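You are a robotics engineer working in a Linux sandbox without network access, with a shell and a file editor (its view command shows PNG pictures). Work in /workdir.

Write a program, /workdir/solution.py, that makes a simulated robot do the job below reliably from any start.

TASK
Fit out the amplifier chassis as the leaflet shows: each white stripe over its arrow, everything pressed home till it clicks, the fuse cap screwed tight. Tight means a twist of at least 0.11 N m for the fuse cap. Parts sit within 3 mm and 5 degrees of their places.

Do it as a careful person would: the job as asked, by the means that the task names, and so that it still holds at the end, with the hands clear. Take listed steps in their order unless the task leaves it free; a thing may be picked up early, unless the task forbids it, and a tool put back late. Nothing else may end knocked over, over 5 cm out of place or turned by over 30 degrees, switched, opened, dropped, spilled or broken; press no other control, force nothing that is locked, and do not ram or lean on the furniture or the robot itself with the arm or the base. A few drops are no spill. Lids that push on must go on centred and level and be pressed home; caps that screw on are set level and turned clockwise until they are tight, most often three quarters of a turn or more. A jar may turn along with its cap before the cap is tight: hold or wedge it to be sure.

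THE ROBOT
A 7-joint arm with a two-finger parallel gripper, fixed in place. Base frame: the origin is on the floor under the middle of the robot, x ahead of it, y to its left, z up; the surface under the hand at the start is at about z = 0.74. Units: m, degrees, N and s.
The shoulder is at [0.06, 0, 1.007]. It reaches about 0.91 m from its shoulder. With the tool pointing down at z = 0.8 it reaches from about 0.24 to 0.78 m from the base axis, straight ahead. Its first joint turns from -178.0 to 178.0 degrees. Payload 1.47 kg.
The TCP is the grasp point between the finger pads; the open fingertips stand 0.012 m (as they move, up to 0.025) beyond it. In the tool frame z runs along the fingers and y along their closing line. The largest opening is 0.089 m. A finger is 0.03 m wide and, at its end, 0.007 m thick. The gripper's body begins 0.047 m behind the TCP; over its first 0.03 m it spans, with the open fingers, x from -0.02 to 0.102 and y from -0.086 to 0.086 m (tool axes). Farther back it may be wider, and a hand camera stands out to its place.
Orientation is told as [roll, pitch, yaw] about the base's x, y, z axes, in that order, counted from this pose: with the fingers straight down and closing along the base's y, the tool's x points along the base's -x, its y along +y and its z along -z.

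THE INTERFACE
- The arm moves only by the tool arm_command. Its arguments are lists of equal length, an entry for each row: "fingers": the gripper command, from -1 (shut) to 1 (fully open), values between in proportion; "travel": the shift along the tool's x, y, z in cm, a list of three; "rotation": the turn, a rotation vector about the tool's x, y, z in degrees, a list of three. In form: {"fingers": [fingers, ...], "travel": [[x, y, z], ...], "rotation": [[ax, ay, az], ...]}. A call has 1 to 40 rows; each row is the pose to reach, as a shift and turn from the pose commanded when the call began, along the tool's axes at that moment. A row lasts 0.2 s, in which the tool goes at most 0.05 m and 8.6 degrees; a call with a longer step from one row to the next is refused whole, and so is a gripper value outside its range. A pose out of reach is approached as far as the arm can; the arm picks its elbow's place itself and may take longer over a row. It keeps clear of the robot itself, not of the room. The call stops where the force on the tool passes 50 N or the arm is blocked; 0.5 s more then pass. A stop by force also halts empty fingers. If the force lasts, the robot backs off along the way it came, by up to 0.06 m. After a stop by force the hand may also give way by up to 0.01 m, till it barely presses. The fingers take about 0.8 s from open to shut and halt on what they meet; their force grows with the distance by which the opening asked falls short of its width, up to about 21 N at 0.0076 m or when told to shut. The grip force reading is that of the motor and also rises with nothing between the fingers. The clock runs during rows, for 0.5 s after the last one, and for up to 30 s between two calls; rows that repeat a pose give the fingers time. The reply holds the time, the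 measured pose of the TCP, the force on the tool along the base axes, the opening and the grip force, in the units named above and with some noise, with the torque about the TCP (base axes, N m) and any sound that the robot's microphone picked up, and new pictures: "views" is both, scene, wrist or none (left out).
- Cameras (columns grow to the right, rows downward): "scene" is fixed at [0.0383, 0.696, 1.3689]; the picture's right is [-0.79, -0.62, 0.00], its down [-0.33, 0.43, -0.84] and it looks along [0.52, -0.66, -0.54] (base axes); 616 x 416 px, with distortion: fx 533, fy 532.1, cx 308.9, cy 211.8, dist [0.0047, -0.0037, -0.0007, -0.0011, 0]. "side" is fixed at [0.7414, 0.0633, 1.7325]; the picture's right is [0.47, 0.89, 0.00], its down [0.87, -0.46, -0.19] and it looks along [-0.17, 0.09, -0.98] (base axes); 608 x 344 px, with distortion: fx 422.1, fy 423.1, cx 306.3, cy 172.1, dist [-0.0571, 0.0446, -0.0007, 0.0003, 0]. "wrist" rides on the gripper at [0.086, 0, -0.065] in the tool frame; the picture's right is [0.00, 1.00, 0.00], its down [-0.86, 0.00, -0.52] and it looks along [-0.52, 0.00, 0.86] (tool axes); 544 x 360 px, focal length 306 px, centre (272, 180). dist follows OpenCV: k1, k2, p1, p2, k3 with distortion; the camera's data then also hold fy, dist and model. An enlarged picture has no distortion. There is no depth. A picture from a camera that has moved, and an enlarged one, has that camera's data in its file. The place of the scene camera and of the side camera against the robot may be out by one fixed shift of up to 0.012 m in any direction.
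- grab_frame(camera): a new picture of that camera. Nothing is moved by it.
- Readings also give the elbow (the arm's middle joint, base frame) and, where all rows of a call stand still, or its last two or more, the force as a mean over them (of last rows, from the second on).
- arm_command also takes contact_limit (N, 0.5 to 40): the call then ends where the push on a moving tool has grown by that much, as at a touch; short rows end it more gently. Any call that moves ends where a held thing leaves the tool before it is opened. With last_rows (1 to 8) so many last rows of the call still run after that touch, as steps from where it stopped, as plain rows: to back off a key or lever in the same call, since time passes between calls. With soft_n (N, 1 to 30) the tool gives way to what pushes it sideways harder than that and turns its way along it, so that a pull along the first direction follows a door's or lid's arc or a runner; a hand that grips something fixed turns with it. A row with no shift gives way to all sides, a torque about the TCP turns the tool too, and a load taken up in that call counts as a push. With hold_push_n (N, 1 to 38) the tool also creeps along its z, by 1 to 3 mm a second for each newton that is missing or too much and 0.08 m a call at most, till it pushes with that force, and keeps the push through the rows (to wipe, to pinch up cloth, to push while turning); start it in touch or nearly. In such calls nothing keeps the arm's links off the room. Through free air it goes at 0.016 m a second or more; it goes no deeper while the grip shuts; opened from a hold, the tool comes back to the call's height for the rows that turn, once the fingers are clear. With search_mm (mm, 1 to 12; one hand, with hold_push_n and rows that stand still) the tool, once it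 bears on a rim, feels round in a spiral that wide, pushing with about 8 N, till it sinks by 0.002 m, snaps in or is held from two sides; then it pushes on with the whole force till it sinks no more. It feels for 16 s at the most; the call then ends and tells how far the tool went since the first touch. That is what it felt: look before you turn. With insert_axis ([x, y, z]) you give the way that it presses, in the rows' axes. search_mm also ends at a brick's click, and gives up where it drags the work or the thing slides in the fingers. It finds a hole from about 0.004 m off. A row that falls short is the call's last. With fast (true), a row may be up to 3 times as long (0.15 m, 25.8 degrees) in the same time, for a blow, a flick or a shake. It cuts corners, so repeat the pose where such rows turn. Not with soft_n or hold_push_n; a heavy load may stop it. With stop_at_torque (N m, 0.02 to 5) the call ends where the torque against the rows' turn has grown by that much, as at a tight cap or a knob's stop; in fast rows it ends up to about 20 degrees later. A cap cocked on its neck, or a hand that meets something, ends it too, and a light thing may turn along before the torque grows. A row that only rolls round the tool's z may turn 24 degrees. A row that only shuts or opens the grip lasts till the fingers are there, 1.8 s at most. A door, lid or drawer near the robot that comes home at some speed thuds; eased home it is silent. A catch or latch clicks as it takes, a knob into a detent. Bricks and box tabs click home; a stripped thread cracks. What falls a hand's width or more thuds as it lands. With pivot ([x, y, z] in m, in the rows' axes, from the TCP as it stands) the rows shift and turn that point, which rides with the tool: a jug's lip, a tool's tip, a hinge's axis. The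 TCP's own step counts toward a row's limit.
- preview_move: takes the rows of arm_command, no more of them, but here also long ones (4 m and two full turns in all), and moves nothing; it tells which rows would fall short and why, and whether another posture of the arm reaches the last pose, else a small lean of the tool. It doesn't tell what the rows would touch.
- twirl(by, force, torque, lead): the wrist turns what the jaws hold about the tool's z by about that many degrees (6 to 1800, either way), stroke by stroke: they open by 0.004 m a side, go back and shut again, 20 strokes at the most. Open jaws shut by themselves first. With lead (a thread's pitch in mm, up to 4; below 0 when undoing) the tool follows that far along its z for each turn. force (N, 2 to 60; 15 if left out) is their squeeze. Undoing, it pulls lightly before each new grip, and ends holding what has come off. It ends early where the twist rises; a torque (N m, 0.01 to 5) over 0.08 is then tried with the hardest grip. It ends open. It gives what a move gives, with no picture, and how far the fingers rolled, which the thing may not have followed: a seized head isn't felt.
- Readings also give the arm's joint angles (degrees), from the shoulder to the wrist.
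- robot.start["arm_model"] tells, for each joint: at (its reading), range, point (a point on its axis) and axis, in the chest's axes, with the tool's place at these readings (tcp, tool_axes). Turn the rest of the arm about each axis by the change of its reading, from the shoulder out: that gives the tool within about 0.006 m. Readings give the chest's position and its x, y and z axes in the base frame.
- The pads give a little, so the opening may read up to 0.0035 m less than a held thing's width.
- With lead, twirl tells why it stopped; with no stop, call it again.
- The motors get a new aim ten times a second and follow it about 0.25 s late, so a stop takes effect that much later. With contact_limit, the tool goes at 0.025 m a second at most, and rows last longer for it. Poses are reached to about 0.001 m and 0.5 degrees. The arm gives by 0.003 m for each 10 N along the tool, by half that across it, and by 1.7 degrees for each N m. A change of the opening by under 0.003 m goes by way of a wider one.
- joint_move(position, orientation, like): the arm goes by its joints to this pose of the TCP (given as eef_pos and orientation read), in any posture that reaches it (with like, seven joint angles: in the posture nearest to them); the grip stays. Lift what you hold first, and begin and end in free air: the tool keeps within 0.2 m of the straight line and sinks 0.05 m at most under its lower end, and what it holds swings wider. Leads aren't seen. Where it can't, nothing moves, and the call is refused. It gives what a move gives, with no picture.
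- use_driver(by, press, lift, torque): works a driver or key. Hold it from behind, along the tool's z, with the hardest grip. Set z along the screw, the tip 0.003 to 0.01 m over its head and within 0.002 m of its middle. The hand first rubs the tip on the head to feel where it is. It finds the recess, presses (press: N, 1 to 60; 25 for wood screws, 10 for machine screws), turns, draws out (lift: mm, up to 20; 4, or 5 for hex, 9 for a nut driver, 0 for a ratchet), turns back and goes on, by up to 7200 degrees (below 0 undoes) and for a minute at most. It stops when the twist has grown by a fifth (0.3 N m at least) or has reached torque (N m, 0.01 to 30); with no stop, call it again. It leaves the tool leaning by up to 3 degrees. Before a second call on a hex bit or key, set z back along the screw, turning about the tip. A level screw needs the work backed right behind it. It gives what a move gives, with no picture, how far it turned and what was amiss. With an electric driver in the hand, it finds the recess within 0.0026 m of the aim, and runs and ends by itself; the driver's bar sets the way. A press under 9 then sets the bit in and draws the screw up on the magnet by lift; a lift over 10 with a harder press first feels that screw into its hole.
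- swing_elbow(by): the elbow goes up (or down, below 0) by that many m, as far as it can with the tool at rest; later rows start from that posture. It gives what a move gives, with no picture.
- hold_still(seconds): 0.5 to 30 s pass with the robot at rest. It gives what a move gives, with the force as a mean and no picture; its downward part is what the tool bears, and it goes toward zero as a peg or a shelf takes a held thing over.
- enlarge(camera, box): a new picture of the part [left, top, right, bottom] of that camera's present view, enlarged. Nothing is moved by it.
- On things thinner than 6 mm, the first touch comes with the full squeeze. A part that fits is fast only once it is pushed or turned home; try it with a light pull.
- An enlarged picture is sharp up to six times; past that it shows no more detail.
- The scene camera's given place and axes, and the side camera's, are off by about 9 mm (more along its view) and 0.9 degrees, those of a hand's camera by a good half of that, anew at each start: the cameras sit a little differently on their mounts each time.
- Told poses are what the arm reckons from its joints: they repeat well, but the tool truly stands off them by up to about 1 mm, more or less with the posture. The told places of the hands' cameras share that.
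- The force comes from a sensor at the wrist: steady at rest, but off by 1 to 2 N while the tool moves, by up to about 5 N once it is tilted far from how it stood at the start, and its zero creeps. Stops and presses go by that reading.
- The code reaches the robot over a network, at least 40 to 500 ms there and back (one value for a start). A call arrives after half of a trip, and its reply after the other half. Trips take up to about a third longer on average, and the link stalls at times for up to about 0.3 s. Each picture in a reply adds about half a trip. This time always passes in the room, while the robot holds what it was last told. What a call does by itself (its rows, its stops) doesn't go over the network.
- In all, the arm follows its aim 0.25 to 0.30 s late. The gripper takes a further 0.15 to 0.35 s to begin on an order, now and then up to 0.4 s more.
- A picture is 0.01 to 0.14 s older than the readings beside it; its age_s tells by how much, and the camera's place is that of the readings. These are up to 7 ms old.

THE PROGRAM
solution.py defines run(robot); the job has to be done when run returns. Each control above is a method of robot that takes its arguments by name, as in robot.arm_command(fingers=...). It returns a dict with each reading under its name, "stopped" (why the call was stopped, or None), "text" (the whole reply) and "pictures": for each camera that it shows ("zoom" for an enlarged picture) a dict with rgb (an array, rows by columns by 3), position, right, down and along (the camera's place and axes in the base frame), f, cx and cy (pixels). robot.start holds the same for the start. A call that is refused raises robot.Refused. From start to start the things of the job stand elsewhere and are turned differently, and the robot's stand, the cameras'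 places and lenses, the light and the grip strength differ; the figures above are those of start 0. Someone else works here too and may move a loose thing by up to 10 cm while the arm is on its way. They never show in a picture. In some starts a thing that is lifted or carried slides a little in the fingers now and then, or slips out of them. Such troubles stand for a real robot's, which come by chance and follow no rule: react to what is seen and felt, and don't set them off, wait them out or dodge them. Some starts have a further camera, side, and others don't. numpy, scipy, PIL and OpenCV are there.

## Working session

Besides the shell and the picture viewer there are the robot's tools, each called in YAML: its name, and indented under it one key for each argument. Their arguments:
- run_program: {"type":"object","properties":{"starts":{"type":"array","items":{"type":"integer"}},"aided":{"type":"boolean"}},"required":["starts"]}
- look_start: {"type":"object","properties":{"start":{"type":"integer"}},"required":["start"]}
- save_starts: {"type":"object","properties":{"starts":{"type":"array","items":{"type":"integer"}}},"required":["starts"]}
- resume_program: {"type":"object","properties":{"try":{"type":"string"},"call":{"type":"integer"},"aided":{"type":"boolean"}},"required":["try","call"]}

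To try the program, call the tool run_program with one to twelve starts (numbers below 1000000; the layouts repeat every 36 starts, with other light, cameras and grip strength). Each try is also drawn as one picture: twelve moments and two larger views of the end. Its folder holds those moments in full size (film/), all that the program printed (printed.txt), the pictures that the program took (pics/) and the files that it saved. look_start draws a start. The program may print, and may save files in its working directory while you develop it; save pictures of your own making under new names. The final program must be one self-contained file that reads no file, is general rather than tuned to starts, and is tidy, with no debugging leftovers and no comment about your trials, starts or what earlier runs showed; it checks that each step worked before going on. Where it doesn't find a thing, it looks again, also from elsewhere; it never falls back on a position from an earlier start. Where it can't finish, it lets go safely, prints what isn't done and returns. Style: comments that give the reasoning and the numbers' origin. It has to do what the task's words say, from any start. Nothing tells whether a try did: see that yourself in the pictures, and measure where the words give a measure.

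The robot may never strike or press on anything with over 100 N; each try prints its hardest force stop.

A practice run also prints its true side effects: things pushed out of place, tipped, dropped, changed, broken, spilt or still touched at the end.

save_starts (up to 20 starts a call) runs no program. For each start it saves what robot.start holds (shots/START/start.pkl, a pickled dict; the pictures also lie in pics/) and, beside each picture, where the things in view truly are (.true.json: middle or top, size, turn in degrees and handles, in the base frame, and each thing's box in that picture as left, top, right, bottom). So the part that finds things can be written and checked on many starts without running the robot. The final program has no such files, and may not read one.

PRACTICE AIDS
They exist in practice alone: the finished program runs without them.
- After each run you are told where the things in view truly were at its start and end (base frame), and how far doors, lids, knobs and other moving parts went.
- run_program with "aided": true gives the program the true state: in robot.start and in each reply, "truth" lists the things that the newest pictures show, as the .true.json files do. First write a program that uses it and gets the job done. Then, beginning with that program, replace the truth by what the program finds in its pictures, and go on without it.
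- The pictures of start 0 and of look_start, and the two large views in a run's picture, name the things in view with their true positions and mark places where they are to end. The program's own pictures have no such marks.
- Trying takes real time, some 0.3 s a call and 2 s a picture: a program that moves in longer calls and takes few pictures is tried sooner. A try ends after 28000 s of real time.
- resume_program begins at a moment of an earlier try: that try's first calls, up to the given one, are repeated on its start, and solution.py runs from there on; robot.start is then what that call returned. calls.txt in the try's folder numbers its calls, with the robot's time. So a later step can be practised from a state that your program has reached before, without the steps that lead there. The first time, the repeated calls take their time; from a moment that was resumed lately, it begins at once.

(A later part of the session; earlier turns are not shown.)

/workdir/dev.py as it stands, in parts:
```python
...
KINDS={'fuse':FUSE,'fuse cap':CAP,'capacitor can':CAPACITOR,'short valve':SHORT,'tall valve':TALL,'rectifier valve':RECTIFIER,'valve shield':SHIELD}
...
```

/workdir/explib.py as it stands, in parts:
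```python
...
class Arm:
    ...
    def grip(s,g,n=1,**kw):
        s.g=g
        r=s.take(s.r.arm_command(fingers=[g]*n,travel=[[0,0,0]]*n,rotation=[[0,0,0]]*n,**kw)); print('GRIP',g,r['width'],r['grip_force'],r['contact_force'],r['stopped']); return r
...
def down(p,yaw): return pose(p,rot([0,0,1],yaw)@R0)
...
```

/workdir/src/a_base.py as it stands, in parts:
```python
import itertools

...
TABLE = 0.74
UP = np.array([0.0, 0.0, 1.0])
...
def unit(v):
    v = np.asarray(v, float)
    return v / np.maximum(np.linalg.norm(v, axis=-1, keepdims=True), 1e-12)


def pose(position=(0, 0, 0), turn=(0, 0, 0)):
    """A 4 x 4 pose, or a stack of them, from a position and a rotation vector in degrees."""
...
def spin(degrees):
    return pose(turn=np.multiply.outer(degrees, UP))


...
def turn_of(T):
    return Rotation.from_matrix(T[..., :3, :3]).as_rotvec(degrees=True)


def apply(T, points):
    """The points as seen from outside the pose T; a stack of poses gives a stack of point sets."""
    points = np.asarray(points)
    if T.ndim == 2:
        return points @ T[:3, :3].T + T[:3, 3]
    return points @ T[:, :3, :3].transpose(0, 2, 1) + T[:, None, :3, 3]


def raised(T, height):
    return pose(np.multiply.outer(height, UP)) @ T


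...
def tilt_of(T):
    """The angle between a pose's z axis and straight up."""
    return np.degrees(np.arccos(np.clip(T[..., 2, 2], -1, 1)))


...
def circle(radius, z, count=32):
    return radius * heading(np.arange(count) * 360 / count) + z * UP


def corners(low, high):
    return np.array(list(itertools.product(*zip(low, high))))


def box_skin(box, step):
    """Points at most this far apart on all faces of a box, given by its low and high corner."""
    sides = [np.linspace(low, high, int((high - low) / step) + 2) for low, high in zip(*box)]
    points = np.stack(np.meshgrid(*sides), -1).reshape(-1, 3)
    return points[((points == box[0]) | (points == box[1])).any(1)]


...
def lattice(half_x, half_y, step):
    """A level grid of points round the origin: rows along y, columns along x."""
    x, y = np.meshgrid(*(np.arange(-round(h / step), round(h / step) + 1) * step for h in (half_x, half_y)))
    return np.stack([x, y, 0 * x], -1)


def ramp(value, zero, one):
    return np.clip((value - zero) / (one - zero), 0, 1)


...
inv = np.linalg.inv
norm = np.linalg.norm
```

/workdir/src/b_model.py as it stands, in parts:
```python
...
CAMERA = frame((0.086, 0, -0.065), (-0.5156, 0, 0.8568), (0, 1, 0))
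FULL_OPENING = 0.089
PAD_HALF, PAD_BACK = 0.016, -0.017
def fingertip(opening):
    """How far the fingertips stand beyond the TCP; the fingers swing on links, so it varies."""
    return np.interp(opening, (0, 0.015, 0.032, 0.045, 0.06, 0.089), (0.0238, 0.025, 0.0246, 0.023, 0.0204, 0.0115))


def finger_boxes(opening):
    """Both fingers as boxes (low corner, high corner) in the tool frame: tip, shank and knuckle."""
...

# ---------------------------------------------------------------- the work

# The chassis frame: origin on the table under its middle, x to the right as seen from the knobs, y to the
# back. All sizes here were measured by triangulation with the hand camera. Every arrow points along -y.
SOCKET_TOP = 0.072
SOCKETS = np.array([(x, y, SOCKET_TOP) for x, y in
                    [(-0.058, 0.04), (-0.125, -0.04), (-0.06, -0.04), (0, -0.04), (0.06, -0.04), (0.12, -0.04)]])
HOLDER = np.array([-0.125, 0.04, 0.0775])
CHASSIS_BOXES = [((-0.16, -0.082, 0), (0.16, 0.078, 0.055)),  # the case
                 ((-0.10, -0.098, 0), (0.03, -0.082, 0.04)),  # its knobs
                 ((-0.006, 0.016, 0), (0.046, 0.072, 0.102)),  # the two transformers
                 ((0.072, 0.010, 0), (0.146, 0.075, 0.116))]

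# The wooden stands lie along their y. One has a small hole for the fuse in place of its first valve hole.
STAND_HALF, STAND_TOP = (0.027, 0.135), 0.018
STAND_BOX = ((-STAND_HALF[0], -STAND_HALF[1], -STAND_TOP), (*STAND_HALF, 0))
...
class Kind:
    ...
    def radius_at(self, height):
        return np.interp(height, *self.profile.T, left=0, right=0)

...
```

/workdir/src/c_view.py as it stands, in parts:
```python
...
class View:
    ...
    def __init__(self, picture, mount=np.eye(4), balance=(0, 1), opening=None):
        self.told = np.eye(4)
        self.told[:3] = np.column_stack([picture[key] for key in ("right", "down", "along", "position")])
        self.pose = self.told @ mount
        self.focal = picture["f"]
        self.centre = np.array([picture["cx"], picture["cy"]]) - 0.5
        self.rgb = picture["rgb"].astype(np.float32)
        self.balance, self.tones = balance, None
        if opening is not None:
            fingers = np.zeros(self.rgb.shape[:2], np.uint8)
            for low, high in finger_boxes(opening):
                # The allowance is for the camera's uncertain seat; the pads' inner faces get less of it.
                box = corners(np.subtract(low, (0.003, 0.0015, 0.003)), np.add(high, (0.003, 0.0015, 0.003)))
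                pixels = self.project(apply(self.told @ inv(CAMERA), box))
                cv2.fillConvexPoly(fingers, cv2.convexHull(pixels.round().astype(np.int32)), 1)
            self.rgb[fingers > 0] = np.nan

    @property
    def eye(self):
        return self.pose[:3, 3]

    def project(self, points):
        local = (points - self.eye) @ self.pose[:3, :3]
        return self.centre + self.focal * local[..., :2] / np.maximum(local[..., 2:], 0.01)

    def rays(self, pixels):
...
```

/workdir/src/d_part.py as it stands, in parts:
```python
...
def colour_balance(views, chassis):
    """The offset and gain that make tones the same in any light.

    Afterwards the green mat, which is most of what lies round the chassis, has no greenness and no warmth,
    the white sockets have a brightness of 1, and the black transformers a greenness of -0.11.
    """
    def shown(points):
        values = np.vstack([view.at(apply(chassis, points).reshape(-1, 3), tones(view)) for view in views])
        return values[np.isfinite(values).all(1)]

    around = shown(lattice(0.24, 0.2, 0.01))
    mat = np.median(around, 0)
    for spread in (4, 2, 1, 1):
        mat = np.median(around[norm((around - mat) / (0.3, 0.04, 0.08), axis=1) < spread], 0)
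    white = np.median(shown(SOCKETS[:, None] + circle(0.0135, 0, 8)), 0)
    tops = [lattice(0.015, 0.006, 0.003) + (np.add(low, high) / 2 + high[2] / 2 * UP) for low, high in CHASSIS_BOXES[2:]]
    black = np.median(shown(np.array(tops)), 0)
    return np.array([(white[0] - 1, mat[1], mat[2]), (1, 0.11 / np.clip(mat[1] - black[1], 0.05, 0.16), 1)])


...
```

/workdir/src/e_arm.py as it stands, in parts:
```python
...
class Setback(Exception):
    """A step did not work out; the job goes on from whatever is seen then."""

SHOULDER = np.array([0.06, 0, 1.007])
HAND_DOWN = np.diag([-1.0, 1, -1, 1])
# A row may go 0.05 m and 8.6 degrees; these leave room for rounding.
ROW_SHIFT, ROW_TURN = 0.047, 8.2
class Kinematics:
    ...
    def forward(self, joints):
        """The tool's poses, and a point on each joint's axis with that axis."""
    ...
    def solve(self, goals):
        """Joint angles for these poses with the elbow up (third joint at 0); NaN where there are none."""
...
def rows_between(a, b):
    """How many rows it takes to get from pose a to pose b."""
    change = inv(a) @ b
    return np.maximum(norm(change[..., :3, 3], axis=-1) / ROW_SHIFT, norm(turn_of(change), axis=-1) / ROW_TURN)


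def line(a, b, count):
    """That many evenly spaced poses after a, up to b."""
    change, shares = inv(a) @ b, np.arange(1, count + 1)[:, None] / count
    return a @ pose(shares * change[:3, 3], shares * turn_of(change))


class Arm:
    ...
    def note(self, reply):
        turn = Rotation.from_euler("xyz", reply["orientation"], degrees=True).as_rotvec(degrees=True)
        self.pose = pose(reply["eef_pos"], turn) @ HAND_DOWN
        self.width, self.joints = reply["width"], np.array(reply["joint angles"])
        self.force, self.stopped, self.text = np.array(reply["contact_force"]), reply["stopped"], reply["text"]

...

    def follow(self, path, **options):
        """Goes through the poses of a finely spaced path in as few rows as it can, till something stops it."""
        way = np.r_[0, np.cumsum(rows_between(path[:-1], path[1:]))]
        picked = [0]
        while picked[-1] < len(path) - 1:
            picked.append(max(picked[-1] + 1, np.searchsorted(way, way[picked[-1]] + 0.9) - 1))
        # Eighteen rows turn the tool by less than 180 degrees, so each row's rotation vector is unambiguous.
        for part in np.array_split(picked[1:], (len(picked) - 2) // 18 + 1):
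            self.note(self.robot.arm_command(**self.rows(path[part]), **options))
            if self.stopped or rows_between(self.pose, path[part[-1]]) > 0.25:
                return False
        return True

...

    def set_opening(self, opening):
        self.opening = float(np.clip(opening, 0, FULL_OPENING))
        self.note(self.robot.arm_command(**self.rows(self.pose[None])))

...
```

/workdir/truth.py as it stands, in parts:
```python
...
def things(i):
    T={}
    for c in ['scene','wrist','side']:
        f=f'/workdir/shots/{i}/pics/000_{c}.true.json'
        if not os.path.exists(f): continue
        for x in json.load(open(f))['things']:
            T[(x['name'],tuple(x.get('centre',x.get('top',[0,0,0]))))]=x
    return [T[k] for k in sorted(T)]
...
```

```bash
cd /workdir && python - <<'E'
p='src/b_model.py'; s=open(p).read()
s=s.replace('''

# ---------------------------------------------------------------- the work
''','''

def hand_points(opening):
    """Points all over the hand. All but the fingers is taken a few millimetres larger than it measures."""
    body = [((-0.027, -0.056, -0.075), (0.027, 0.056, -0.046)),  # the palm
            ((-0.040, -0.056, -0.160), (0.040, 0.056, -0.075)),
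            ((-0.061, -0.030, -0.124), (-0.040, 0.030, -0.078)),  # the plug on its back
            ((0.067, -0.018, -0.103), (0.113, 0.018, -0.057)),  # the camera and its bracket
            ((0.040, -0.014, -0.135), (0.075, 0.014, -0.088))]
    wrist = ((-0.048, -0.048, -0.29), (0.048, 0.048, -0.16))
    # Each finger hangs on links that run out to a corner and from there back to the body.
    corner = [np.interp(opening, (0, 0.032, 0.06, 0.089), way) for way in ((0.06, 0.072, 0.082, 0.091),
                                                                          (-0.04, -0.046, -0.056, -0.068))]
    link = np.vstack([np.linspace((opening / 2 + 0.018, -0.022), corner, 8), np.linspace(corner, (0.06, -0.11), 6)])
    links = [[(x, side * y, z) for y, z in link] for x in (-0.013, 0, 0.013) for side in (-1, 1)]
    return np.vstack([box_skin(box, 0.008) for box in finger_boxes(opening)] + [box_skin(box, 0.018) for box in body]
                     + [box_skin(wrist, 0.03)] + links)


# ---------------------------------------------------------------- the work
''')
s=s.replace('''                 ((0.072, 0.010, 0), (0.146, 0.075, 0.116))]
''','''                 ((0.072, 0.010, 0), (0.146, 0.075, 0.116))]
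CHASSIS_BOXES += [((x - 0.016, y - 0.016, 0), (x + 0.016, y + 0.016, z)) for x, y, z in SOCKETS]
CHASSIS_BOXES += [(HOLDER * (1, 1, 0) - (0.009, 0.009, 0), HOLDER + (0.009, 0.009, 0))]
''')
open(p,'w').write(s)
p='src/d_part.py'; s=open(p).read()
s=s.replace("CHASSIS_BOXES[2:]]","CHASSIS_BOXES[2:4]]")
open(p,'w').write(s)
p='src/c_view.py'; s=open(p).read()
i=s.index("        if opening is not None:"); j=s.index("    @property")
s=s[:i]+'''        for low, high in [] if opening is None else finger_boxes(opening):
            # The allowance is for the camera's uncertain seat; the pads' inner faces get less of it.
            box = corners(np.subtract(low, (0.003, 0.0015, 0.003)), np.add(high, (0.003, 0.0015, 0.003)))
            self.hide(apply(self.told @ inv(CAMERA), box))

    def hide(self, points):
        """Marks all that lies behind a convex body as unknown."""
        mask = np.zeros(self.rgb.shape[:2], np.uint8)
        cv2.fillConvexPoly(mask, cv2.convexHull(self.project(points).round().astype(np.int32)), 1)
        self.rgb[mask > 0], self.tones = np.nan, None

'''+s[j:]
open(p,'w').write(s)
p='src/e_arm.py'; s=open(p).read()
i=s.index("    def follow("); j=s.index("    def set_opening")
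s=s[:i]+'''    def follow(self, legs):
        """Goes along finely spaced paths in as few rows as it can. Tells whether it arrived."""
        rows = []
        for leg in legs:
            way, at = np.r_[0, np.cumsum(rows_between(leg[:-1], leg[1:]))], 0
            while way[at] < way[-1]:
                at = max(at + 1, np.searchsorted(way, way[at] + 0.9) - 1)
                rows.append(leg[at])
            # The arm lags by more than a row: waiting at each corner keeps it from cutting that corner.
            rows += [leg[-1]] if way[-1] > 0.1 else []
        rows, hitches = np.array(rows + [legs[-1][-1]]), 0
        while len(rows) and hitches < 3:
            # The rotation vectors of one call have to stay short of half a turn.
            turned = norm(turn_of(inv(self.pose) @ rows), axis=1) > 160
            count = min(np.r_[turned, True].argmax(), 40)
            self.note(self.robot.arm_command(**self.rows(rows[:count])))
            if self.stopped and "short" not in self.text:
                return False
            gaps = rows_between(self.pose, rows[:count])
            arrived = gaps[-1] < 0.2
            hitches += not arrived
            rows = rows[count:] if arrived else np.r_[line(self.pose, rows[gaps.argmin()], 3), rows[gaps.argmin():]]
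            self.raise_elbow()
        return not len(rows)

    def raise_elbow(self):
        """The elbow drifts sideways in long moves, which uses up the last joint's range; this brings it back up."""
        if abs(self.kinematics.solve(self.pose[None])[0, 6] - self.joints[6]) > 15:
            self.note(self.robot.swing_elbow(by=0.3))

    def move(self, goal, pace=1.0, **options):
        """A straight move at this share of the full speed, and a row to come to rest. Tells whether it arrived."""
        poses = line(self.pose, goal, min(int(rows_between(self.pose, goal) / pace) + 1, 39))
        self.note(self.robot.arm_command(**self.rows(np.r_[poses, poses[-1:]]), **options))
        return not self.stopped and rows_between(self.pose, goal) < 0.2

'''+s[j:]
s=s.replace('''SHOULDER = np.array([0.06, 0, 1.007])
HAND_DOWN = np.diag([-1.0, 1, -1, 1])
''','''SHOULDER = np.array([0.06, 0, 1.007])
HAND_DOWN = np.diag([-1.0, 1, -1, 1])
''')
open(p,'w').write(s)
E
cat > src/f_plan.py <<'E'


# ---------------------------------------------------------------- planning

class Terrain:
    """The height of all that is in the hand's way, and the same with everything grown sideways by each margin."""

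    STEP, HALF = 0.002, 0.7
    MARGINS = (0, 0.002, 0.004, 0.008, 0.012, 0.018)
    # What a pose costs if it clears none of the margins, the first only, and so on. One unit of cost is about as
    # bad as a strained joint; an extra regrasp costs 3.
    COSTS = np.array([np.inf, 7, 3.5, 1.5, 0.6, 0.2, 0])

    def __init__(self, centre, points):
        self.origin, self.size = centre[:2] - self.HALF, round(2 * self.HALF / self.STEP)
        heights = np.full((self.size, self.size), TABLE, np.float32)
        np.maximum.at(heights, self.cells(points), points[:, 2])
        self.layers = np.dstack([cv2.dilate(heights, disc(margin / self.STEP)) for margin in self.MARGINS])

    def cells(self, points):
        index = ((points[..., :2] - self.origin) / self.STEP).astype(np.int32).clip(0, self.size - 1)
        return index[..., 0], index[..., 1]

    def crowding(self, points, headroom):
        """The cost of each set of points for how near it comes to things. It is as free all the way up from there."""
        return self.COSTS[(self.layers[self.cells(points)] < points[..., 2:] - headroom).all(-2).sum(-1)]

    def hidden(self, eyes, points):
        """For each eye, the share of the points that it cannot see."""
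        sight = unit(eyes[:, None] - points)[:, :, None] * np.geomspace(0.012, 0.2, 16)[:, None] + points[:, None]
        return (self.layers[self.cells(sight)][..., 2] > sight[..., 2]).any(-1).mean(-1)


def disc(radius):
    return (norm(lattice(radius, radius, 1), axis=-1) <= radius + 0.3).astype(np.uint8)


def strain(joints):
    """A cost for postures near the arm's limits, a straight elbow or a straight wrist; infinite beyond them."""
    shoulder, elbow, forearm, wrist, roll = joints[..., 1], joints[..., 3], *abs(np.moveaxis(joints[..., 4:], -1, 0))
    cost = (1.5 * ramp(roll, 110, 165) + ramp(elbow, 155, 174) + ramp(elbow, 50, 26) + 1.5 * ramp(forearm, 55, 110)
            + ramp(wrist, 15, 3))
    possible = (roll < 165) & (elbow < 174) & (forearm < 110) & (shoulder > -80) & (joints[..., 5] > -80)
    return np.where(possible, cost, np.inf)


@functools.cache
def grasps_of(kind):
    """Ways to hold a part, as tool poses in its frame, with a cost for how poorly each holds.

    The pads always lie along the part. The hand leans from coming down its axis (0) through square to it (90),
    with the camera on the side of the part's top (above 0) or of its foot.
    """
    tip = fingertip(kind.width)
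    pad = box_skin(((-PAD_HALF, kind.width / 2, PAD_BACK), (PAD_HALF, kind.width / 2, tip)), 0.001)
    rest = hand_points(kind.width)
    rest = rest[rest[:, 2] < -0.035]
    enough = min(0.026, 0.9 * np.ptp(kind.grip))
    grasps, costs = [], []
    for lean in [0] + [side * lean for lean in (7, 15, 25, 35, 45, 55, 65, 75, 90, 110, 130) for side in (1, -1)]:
        sin, cos = np.sin(np.radians(lean)), np.cos(np.radians(lean))
        corner, middle = np.array([np.sign(sin * cos) * PAD_HALF, 0, tip]), np.array([0, 0, tip - PAD_HALF])
        full = PAD_HALF * (abs(sin) + abs(cos))
        # How far the pads' foremost corner reaches past the axis. Round a lying part the table limits that.
        for depth in [full] + [kind.radius - 0.0035, 0.35 * kind.radius] * (abs(lean) > 30):
            for height in np.arange(kind.grip[0], kind.grip[1] + 0.013, 0.004 if kind.length < 0.04 else 0.007):
                anchor = corner + (middle - corner) * depth / full
                grasp = pose(height * UP) @ HAND_DOWN @ pose(turn=(0, lean, 0)) @ pose(-anchor)
                x, y, z = apply(grasp, pad).T
                touching = z[(abs(x) < 0.0007) & (z < kind.grip[1])]
                if len(touching) < 2 or touching.min() < kind.grip[0] or np.ptp(touching) < 0.45 * enough:
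                    continue
                if (np.hypot(x, y) > kind.radius_at(z) - 0.0003).all() and kind.distance(np.eye(4), apply(grasp, rest)).min() > 0.004:
                    grasps.append(grasp)
                    costs.append(2.5 * ramp(np.ptp(touching), enough, 0.4 * enough) + 1.5 * ramp(depth, 0.014, 0.004)
                                 + 8 * (height - kind.grip[0]))
    return np.array(grasps), np.array(costs)


SPINS = spin(np.arange(0, 360, 15))
# The hand stops this high over where it is to grasp or let go, to take a last look.
HOVER = 0.045


class Planner:
    """Weighs poses and ways of the hand by the room round them and by the arm's posture."""

    def __init__(self, kinematics, terrain):
        self.kinematics, self.terrain = kinematics, terrain

    def crowding(self, tools, joints, body, headroom):
        """The hand (body: points in the tool frame) and the forearm against the terrain."""
        costs = []
        for part in np.array_split(np.arange(len(tools)), len(tools) // 200 + 1):
            elbow, wrist = self.kinematics.forward(joints[part])[1][:, 3:5].transpose(1, 0, 2)
            # The wrist and forearm are within 0.06 m of the line from the fifth joint to the elbow.
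            ball = np.vstack([circle(0.06, 0, 12), circle(0.042, -0.042, 8), [-0.06 * UP]])
            forearm = [(wrist + share * (elbow - wrist))[:, None] + ball for share in (0, 0.15, 0.3, 0.5)]
            costs.append(self.terrain.crowding(np.concatenate([apply(tools[part], body)] + forearm, 1), headroom))
        return np.concatenate(costs)

    def effort(self, tools, opening, hover=HOVER, headroom=0.0015):
        """The cost of coming straight down from hover onto each of these poses; infinite if it cannot be done."""
        shape, tools = tools.shape[:-2], tools.reshape(-1, 4, 4)
        costs, lean = np.full(len(tools), np.inf), 180 - tilt_of(tools)
        tips = np.vstack([corners(*box) for box in finger_boxes(opening)])
        rest = np.flatnonzero(lean < 78)
        rest = rest[np.isfinite(self.terrain.crowding(apply(tools[rest], tips), headroom))]
        joints = self.kinematics.solve(tools[rest])
        above = self.kinematics.solve(raised(tools[rest], hover))
        costs[rest] = np.maximum(strain(joints), strain(above)) + (lean[rest] / 55)**2
        fine = np.isfinite(costs[rest])
        costs[rest[fine]] += self.crowding(tools[rest[fine]], joints[fine], hand_points(opening), headroom)
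        return costs.reshape(shape)

    def route(self, start, goal, body):
        """The legs of a way: straight up, across by even joint motion, straight down. None if there is no way."""
        lifts = np.array([0, 0.025, 0.05, 0.09, 0.14])
        ups, downs = (self.kinematics.solve(raised(end, lifts)) for end in (start, goal))

        def across(up, down, bow, count):
            # A bow draws the arm up and in on the way, to get over or round tall things.
            shares = np.linspace(0, 1, count)[:, None]
            return ups[up] + shares * (downs[down] - ups[up]) + np.sin(np.pi * shares) * bow * np.array([0, -1, 0, 0.6, 0, 0, 0])

        best, choice = np.inf, None
        ways = itertools.product(range(len(lifts)), range(len(lifts)), (0, 8, 20, 40))
        for length, way in sorted((4 * (lifts[way[0]] + lifts[way[1]]) + way[2] / 50, way) for way in ways):
            joints = across(*way, 40)
            if length < best and np.isfinite(joints).all() and joints[:, 3].max() < 176:
                tools = self.kinematics.forward(joints)[0]
                cost = length + 2 * self.crowding(tools, joints, body, 0.005).max()
                if cost < best:
                    cost += min(2 * self.crowding(tools, joints, body, 0.02).max(), 3)
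                    best, choice = min((best, choice), (cost, way), key=lambda entry: entry[0])
        if choice is None:
            return None
        top, end = raised(start, lifts[choice[0]]), raised(goal, lifts[choice[1]])
        middle = self.kinematics.forward(across(*choice, 400))[0]
        return [np.r_[[start], line(start, top, 30)], np.r_[[top], middle[1:-1], [end]], np.r_[[end], line(end, goal, 30)]]

    def vantage(self, start, points, wish):
        """The best pose from which to see these points. wish gives a cost for each direction to the camera."""
        grid = np.meshgrid(np.arange(0, 360, 15), (12, 25, 38, 50), np.arange(0, 360, 30), (0.21, 0.29))
        around, slant, roll, distance = (values.ravel() for values in grid)
        middle = points.mean(0)
        cameras = pose(middle) @ spin(around) @ pose(turn=np.outer(slant, (0, 1, 0))) @ spin(roll) @ raised(HAND_DOWN, distance)
        tools = cameras @ inv(CAMERA)
        costs = (self.effort(tools, FULL_OPENING, 0, 0.02) + wish(-cameras[:, :3, 2]) + rows_between(start, tools) / 25
                 + 5 * self.terrain.hidden(cameras[:, :3, 3], points) + 6 * distance)
        if not np.isfinite(costs).any():
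            raise Setback("there is no place to look from")
        return tools[costs.argmin()]
E
sed -i 's/^import itertools/import functools\nimport itertools/' src/a_base.py
./px <<'E'
from dev import *
print(len(hand_points(.04)))
for k in KINDS.values():
    t=time.time(); G,c=grasps_of(k); lean=(180-tilt_of(G)).round().astype(int)
    print(k.name,len(G),'%.1fs'%(time.time()-t),{int(l):(int((lean==l).sum()),round(float(c[lean==l].min()),1)) for l in np.unique(lean)}, 'top-down TCP z',G[lean==0][:,2,3].round(3),c[lean==0].round(1))
E
```

```text
1020
fuse 42 0.0s {0: (2, 0.1), 7: (2, 1.2), 15: (2, 1.1), 25: (4, 0.9), 35: (4, 0.2), 45: (2, 0.4), 55: (4, 0.2), 65: (4, 0.8), 75: (6, 1.2), 90: (4, 0.1), 110: (6, 1.1), 130: (2, 1.1)} top-down TCP z [0.044 0.048] [0.1 1.3]
fuse cap 122 0.1s {0: (2, 0.8), 7: (4, 0.8), 15: (4, 0.7), 25: (6, 0.5), 35: (14, 0.2), 45: (14, 0.2), 55: (16, 0.8), 65: (14, 0.3), 75: (10, 0.6), 90: (10, 0.9), 110: (16, 0.5), 130: (12, 0.5)} top-down TCP z [0.035 0.039] [0.8 1.9]
capacitor 296 0.1s {0: (5, 0.2), 7: (10, 0.2), 15: (10, 0.2), 25: (10, 0.2), 35: (34, 0.2), 45: (34, 0.2), 55: (32, 0.2), 65: (32, 0.2), 75: (32, 0.2), 90: (30, 0.2), 110: (32, 0.2), 130: (35, 0.2)} top-down TCP z [0.063 0.07  0.077 0.084 0.091] [0.2 0.2 0.3 0.9 2. ]
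short valve 116 0.1s {0: (2, 0.6), 7: (4, 0.6), 15: (4, 0.4), 25: (4, 0.3), 35: (16, 0.2), 45: (12, 0.6), 55: (12, 0.2), 65: (10, 0.3), 75: (12, 0.6), 90: (14, 0.4), 110: (12, 0.5), 130: (14, 0.3)} top-down TCP z [0.064 0.071] [0.6 1.8]
tall valve 298 0.2s {0: (5, 0.2), 7: (10, 0.2), 15: (10, 0.2), 25: (10, 0.2), 35: (36, 0.2), 45: (32, 0.2), 55: (32, 0.2), 65: (32, 0.2), 75: (30, 0.2), 90: (34, 0.2), 110: (34, 0.2), 130: (33, 0.2)} top-down TCP z [0.064 0.071 0.078 0.085 0.092] [0.2 0.2 0.3 0.7 1.9]
rectifier 214 0.1s {0: (4, 0.2), 7: (8, 0.2), 15: (8, 0.2), 25: (8, 0.2), 35: (24, 0.2), 45: (22, 0.2), 55: (24, 0.2), 65: (22, 0.2), 75: (22, 0.2), 90: (24, 0.2), 110: (24, 0.2), 130: (24, 0.2)} top-down TCP z [0.064 0.071 0.078 0.085] [0.2 0.2 1.1 2.3]
shield 312 0.2s {0: (6, 0.2), 7: (12, 0.2), 15: (12, 0.2), 25: (12, 0.2), 35: (34, 0.2), 45: (32, 0.2), 55: (34, 0.2), 65: (32, 0.2), 75: (36, 0.2), 90: (32, 0.2), 110: (36, 0.1), 130: (34, 0.2)} top-down TCP z [0.054 0.061 0.068 0.075 0.082 0.089] [0.2 0.2 0.3 0.4 1.5 2.7]
```

```bash
cd /workdir && ls && wc -l src/*.py && cat src/a_base.py src/b_model.py
```

```text
_x.py
ba.py
dev.py
exp
explib.py
mk.sh
mont.py
ov.py
pics
px
runs
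shots
showg.py
sol.py
solution.py
src
start0
t_cal.py
t_col.py
t_dbg.py
t_fit.py
t_geo.py
t_rel.py
t_s2.py
t_search.py
t_str.py
tmp
tools_montage.py
truth.py
  114 src/a_base.py
  145 src/b_model.py
  156 src/c_view.py
  242 src/d_part.py
   62 src/d_relief.py
  154 src/e_arm.py
  153 src/f_plan.py
 1026 total
import functools
import itertools

import cv2
import numpy as np
from scipy import ndimage
from scipy.optimize import least_squares
from scipy.spatial import KDTree
from scipy.spatial.transform import Rotation

TABLE = 0.74
UP = np.array([0.0, 0.0, 1.0])


# ---------------------------------------------------------------- geometry

def unit(v):
    v = np.asarray(v, float)
    return v / np.maximum(np.linalg.norm(v, axis=-1, keepdims=True), 1e-12)


def pose(position=(0, 0, 0), turn=(0, 0, 0)):
    """A 4 x 4 pose, or a stack of them, from a position and a rotation vector in degrees."""
    position, turn = np.broadcast_arrays(np.array(position, float), np.array(turn, float))
    T = np.tile(np.eye(4), turn.shape[:-1] + (1, 1))
    T[..., :3, :3] = Rotation.from_rotvec(np.radians(turn).reshape(-1, 3)).as_matrix().reshape(turn.shape + (3,))
    T[..., :3, 3] = position
    return T


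def spin(degrees):
    return pose(turn=np.multiply.outer(degrees, UP))


def frame(origin, z, x=(0.8, 0.6, 0.01)):
    """The pose with this origin and z axis whose x axis is nearest to x."""
    z = unit(z)
    y = unit(np.cross(z, x))
    T = np.eye(4)
    T[:3] = np.c_[np.cross(y, z), y, z, origin]
    return T


def turn_of(T):
    return Rotation.from_matrix(T[..., :3, :3]).as_rotvec(degrees=True)


def apply(T, points):
    """The points as seen from outside the pose T; a stack of poses gives a stack of point sets."""
    points = np.asarray(points)
    if T.ndim == 2:
        return points @ T[:3, :3].T + T[:3, 3]
    return points @ T[:, :3, :3].transpose(0, 2, 1) + T[:, None, :3, 3]


def raised(T, height):
    return pose(np.multiply.outer(height, UP)) @ T


def heading(degrees):
    angle = np.radians(degrees)
    return np.stack([np.cos(angle), np.sin(angle), 0 * angle], -1)


def bearing(v):
    return np.degrees(np.arctan2(v[..., 1], v[..., 0]))


def tilt_of(T):
    """The angle between a pose's z axis and straight up."""
    return np.degrees(np.arccos(np.clip(T[..., 2, 2], -1, 1)))


def wrap(degrees):
    return (degrees + 180) % 360 - 180


def circle(radius, z, count=32):
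    return radius * heading(np.arange(count) * 360 / count) + z * UP


def corners(low, high):
    return np.array(list(itertools.product(*zip(low, high))))


def box_skin(box, step):
    """Points at most this far apart on all faces of a box, given by its low and high corner."""
    sides = [np.linspace(low, high, int((high - low) / step) + 2) for low, high in zip(*box)]
    points = np.stack(np.meshgrid(*sides), -1).reshape(-1, 3)
    return points[((points == box[0]) | (points == box[1])).any(1)]


def box_distance(where, box, points):
    local = apply(inv(where), points)
    return norm(local - np.clip(local, *box), axis=-1)


def lattice(half_x, half_y, step):
    """A level grid of points round the origin: rows along y, columns along x."""
    x, y = np.meshgrid(*(np.arange(-round(h / step), round(h / step) + 1) * step for h in (half_x, half_y)))
    return np.stack([x, y, 0 * x], -1)


def ramp(value, zero, one):
    return np.clip((value - zero) / (one - zero), 0, 1)


def vertex(before, at, after):
    """Where the parabola through three neighbouring values peaks, in steps from the middle one."""
    return np.clip(0.5 * (before - after) / np.minimum(before - 2 * at + after, -1e-9), -0.5, 0.5)


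inv = np.linalg.inv
norm = np.linalg.norm


# ---------------------------------------------------------------- the hand

# The hand camera in the tool frame: at the told place, looking 31 degrees in towards the fingers.
CAMERA = frame((0.086, 0, -0.065), (-0.5156, 0, 0.8568), (0, 1, 0))
FULL_OPENING = 0.089
PAD_HALF, PAD_BACK = 0.016, -0.017


def fingertip(opening):
    """How far the fingertips stand beyond the TCP; the fingers swing on links, so it varies."""
    return np.interp(opening, (0, 0.015, 0.032, 0.045, 0.06, 0.089), (0.0238, 0.025, 0.0246, 0.023, 0.0204, 0.0115))


def finger_boxes(opening):
    """Both fingers as boxes (low corner, high corner) in the tool frame: tip, shank and knuckle."""
    y, tip = opening / 2, fingertip(opening)
    one = [((-PAD_HALF, y, tip - 0.009), (PAD_HALF, y + 0.007, tip)),
           ((-PAD_HALF, y, tip - 0.042), (PAD_HALF, y + 0.0135, tip - 0.009)),
           ((-PAD_HALF, y + 0.003, tip - 0.058), (PAD_HALF, y + 0.018, tip - 0.040))]
    return one + [((low[0], -high[1], low[2]), (high[0], -low[1], high[2])) for low, high in one]


def hand_points(opening):
    """Points all over the hand. All but the fingers is taken a few millimetres larger than it measures."""
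    body = [((-0.027, -0.056, -0.075), (0.027, 0.056, -0.046)),  # the palm
            ((-0.040, -0.056, -0.160), (0.040, 0.056, -0.075)),
            ((-0.061, -0.030, -0.124), (-0.040, 0.030, -0.078)),  # the plug on its back
            ((0.067, -0.018, -0.103), (0.113, 0.018, -0.057)),  # the camera and its bracket
            ((0.040, -0.014, -0.135), (0.075, 0.014, -0.088))]
    wrist = ((-0.048, -0.048, -0.29), (0.048, 0.048, -0.16))
    # Each finger hangs on links that run out to a corner and from there back to the body.
    corner = [np.interp(opening, (0, 0.032, 0.06, 0.089), way) for way in ((0.06, 0.072, 0.082, 0.091),
                                                                          (-0.04, -0.046, -0.056, -0.068))]
    link = np.vstack([np.linspace((opening / 2 + 0.018, -0.022), corner, 8), np.linspace(corner, (0.06, -0.11), 6)])
    links = [[(x, side * y, z) for y, z in link] for x in (-0.013, 0, 0.013) for side in (-1, 1)]
    return np.vstack([box_skin(box, 0.008) for box in finger_boxes(opening)] + [box_skin(box, 0.018) for box in body]
                     + [box_skin(wrist, 0.03)] + links)


# ---------------------------------------------------------------- the work

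# The chassis frame: origin on the table under its middle, x to the right as seen from the knobs, y to the
# back. All sizes here were measured by triangulation with the hand camera. Every arrow points along -y.
SOCKET_TOP = 0.072
SOCKETS = np.array([(x, y, SOCKET_TOP) for x, y in
                    [(-0.058, 0.04), (-0.125, -0.04), (-0.06, -0.04), (0, -0.04), (0.06, -0.04), (0.12, -0.04)]])
HOLDER = np.array([-0.125, 0.04, 0.0775])
CHASSIS_BOXES = [((-0.16, -0.082, 0), (0.16, 0.078, 0.055)),  # the case
                 ((-0.10, -0.098, 0), (0.03, -0.082, 0.04)),  # its knobs
                 ((-0.006, 0.016, 0), (0.046, 0.072, 0.102)),  # the two transformers
                 ((0.072, 0.010, 0), (0.146, 0.075, 0.116))]
CHASSIS_BOXES += [((x - 0.016, y - 0.016, 0), (x + 0.016, y + 0.016, z)) for x, y, z in SOCKETS]
CHASSIS_BOXES += [(HOLDER * (1, 1, 0) - (0.009, 0.009, 0), HOLDER + (0.009, 0.009, 0))]

# The wooden stands lie along their y. One has a small hole for the fuse in place of its first valve hole.
STAND_HALF, STAND_TOP = (0.027, 0.135), 0.018
STAND_BOX = ((-STAND_HALF[0], -STAND_HALF[1], -STAND_TOP), (*STAND_HALF, 0))
STAND_HOLES = (-0.1, -0.0333, 0.0, 0.0333, 0.1)


class Kind:
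    """A kind of part. All are round about their z axis, with the origin at the foot.

    bands: from the foot up, each a colour and its outline as (height, radius) pairs in mm.
    top: the colour seen from above, and the radii (mm) of the flat circles there.
    grip: the stretch of heights (mm) that the pads may hold.
    keyed: whether it has a white stripe, which is then on its +x side.
    """

    def __init__(self, name, bands, top, grip, keyed=False):
        self.name, self.keyed, self.grip = name, keyed, np.array(grip) / 1000
        self.bands = [(colour, np.array(outline) / 1000) for colour, outline in bands]
        self.top, *self.discs = top[0], *(radius / 1000 for radius in top[1:])
        self.profile = np.vstack([outline for _, outline in self.bands])
        self.length, self.radius = self.profile.max(0)
        self.width = 2 * self.radius_at(self.grip.mean())
        # The edges that show in a picture are the silhouettes of these point sets.
        shapes = [outline[:2] if colour == "pins" else outline for colour, outline in self.bands]
        shapes += [[(self.length, radius)] for radius in self.discs]
        self.shapes = [np.vstack([circle(r, z, 48) for z, r in outline]) for outline in shapes]

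    def radius_at(self, height):
        return np.interp(height, *self.profile.T, left=0, right=0)

    def middle(self, where):
        return apply(where, self.length / 2 * UP)

    def distance(self, where, points):
        """How far points are outside the cylinder round the part."""
        local = apply(inv(where), points)
        sideways, along = norm(local[..., :2], axis=-1) - self.radius, abs(local[..., 2] - self.length / 2) - self.length / 2
        return np.hypot(np.maximum(sideways, 0), np.maximum(along, 0))

    def skin(self, step):
        """Points about this far apart all over the part, ends included."""
        rings = [(z, self.radius_at(z)) for z in np.linspace(0, self.length, int(self.length / step) + 2)]
        rings += [(z, r) for z, end in self.profile[[0, -1]] for r in np.arange(0, end, step)]
        return np.vstack([circle(r, z, int(2 * np.pi * r / step) + 2) for z, r in rings])

    def foot_height(self, tilt):
        """How high the foot is over a level surface on which the part rests at this tilt."""
        return (self.profile @ (-np.cos(np.radians(tilt)), np.sin(np.radians(tilt)))).max()


def valve(name, colour, length, radius):
    glass = [(31.5, radius), (length - 10, radius), (length - 6, radius - 1.3)]
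    dome = [glass[-1], (length - 3, 0.7 * radius), (length - 1, 0.42 * radius), (length, 1)]
    bands = [PINS, (colour, BASE), ("glass", glass), ("mirror", dome)]
    return Kind(name, bands, ("dome",), (34, length - 9), keyed=True)


PINS = ("pins", [(0, 4), (3.9, 4), (4, 10), (13.5, 10)])
BASE = [(13.5, 16), (31.5, 16)]
FUSE = Kind("fuse", [("metal", [(0, 3.2), (6, 3.2)]), ("clear", [(6, 3), (26, 3)]), ("metal", [(26, 3.2), (32, 3.2)])],
            ("steel", 3.2), (20, 32))
CAP = Kind("fuse cap", [("shade", [(0, 12.5), (24.5, 12.5)])], ("slate", 12.5), (6, 24.5))
CAPACITOR = Kind("capacitor", [PINS, ("blue", BASE), ("blue", [(31.5, 17), (84, 17)])], ("metal", 15.2), (34, 83),
                 keyed=True)
SHORT = valve("short valve", "red", 71.3, 14.5)
TALL = valve("tall valve", "black", 93.3, 15)
RECTIFIER = valve("rectifier", "yellow", 83.3, 15)
SHIELD = Kind("shield", [("mirror", [(0, 20.3), (77, 20.3)])], ("steel", 20, 8), (25, 77))

# A hole and a stand are fitted to pictures like parts, as flat things that consist of their edges alone.
HOLE = Kind("hole", [("wood", [(0, 11)])], ("wood",), (0, 0))
STAND = Kind("stand", [("wood", [(0, 11)])], ("wood",), (0, 0))
STAND.shapes = [corners(*STAND_BOX), corners(*STAND_BOX) * (1, 1, 0)]
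STAND.shapes += [HOLE.shapes[0] + (0, y, 0) for y in STAND_HOLES]

# Colours as ranges of brightness, greenness and warmth (see tones) relative to the mat. They cover 95 % of what
# each surface was measured to show under warm, cool, bright and dim light.
COLOURS = {"red": ((-1.6, 0.7), (-2, -0.25), (0.5, 3)),
           "yellow": ((-1, 1.1), (0.12, 2), (0.85, 3)),
           "blue": ((-1, 0.8), (-0.4, -0.03), (-3, -0.4)),
           "black": ((-2.5, 0.15), (-0.2, -0.075), (-0.05, 0.2)),
           "shade": ((-3, -0.7), (-0.2, 0.05), (-0.1, 0.3)),
           "slate": ((-0.8, 0.45), (-0.2, -0.085), (0, 0.12)),
           "glass": ((-0.05, 0.55), (-0.16, -0.065), (0.03, 0.25)),
           "dome": ((-0.9, 0.8), (-0.2, -0.1), (-0.4, 0.05)),
           "steel": ((0.3, 2), (-0.2, -0.07), (-0.3, 0.25)),
           "metal": ((-0.5, 2), (-0.2, -0.07), (-0.3, 0.3)),
           "wood": ((-0.6, 1.2), (-0.07, 0.12), (0.42, 0.8)),
           "mat": ((-1.5, 0.4), (-0.035, 0.08), (-0.12, 0.12))}
```

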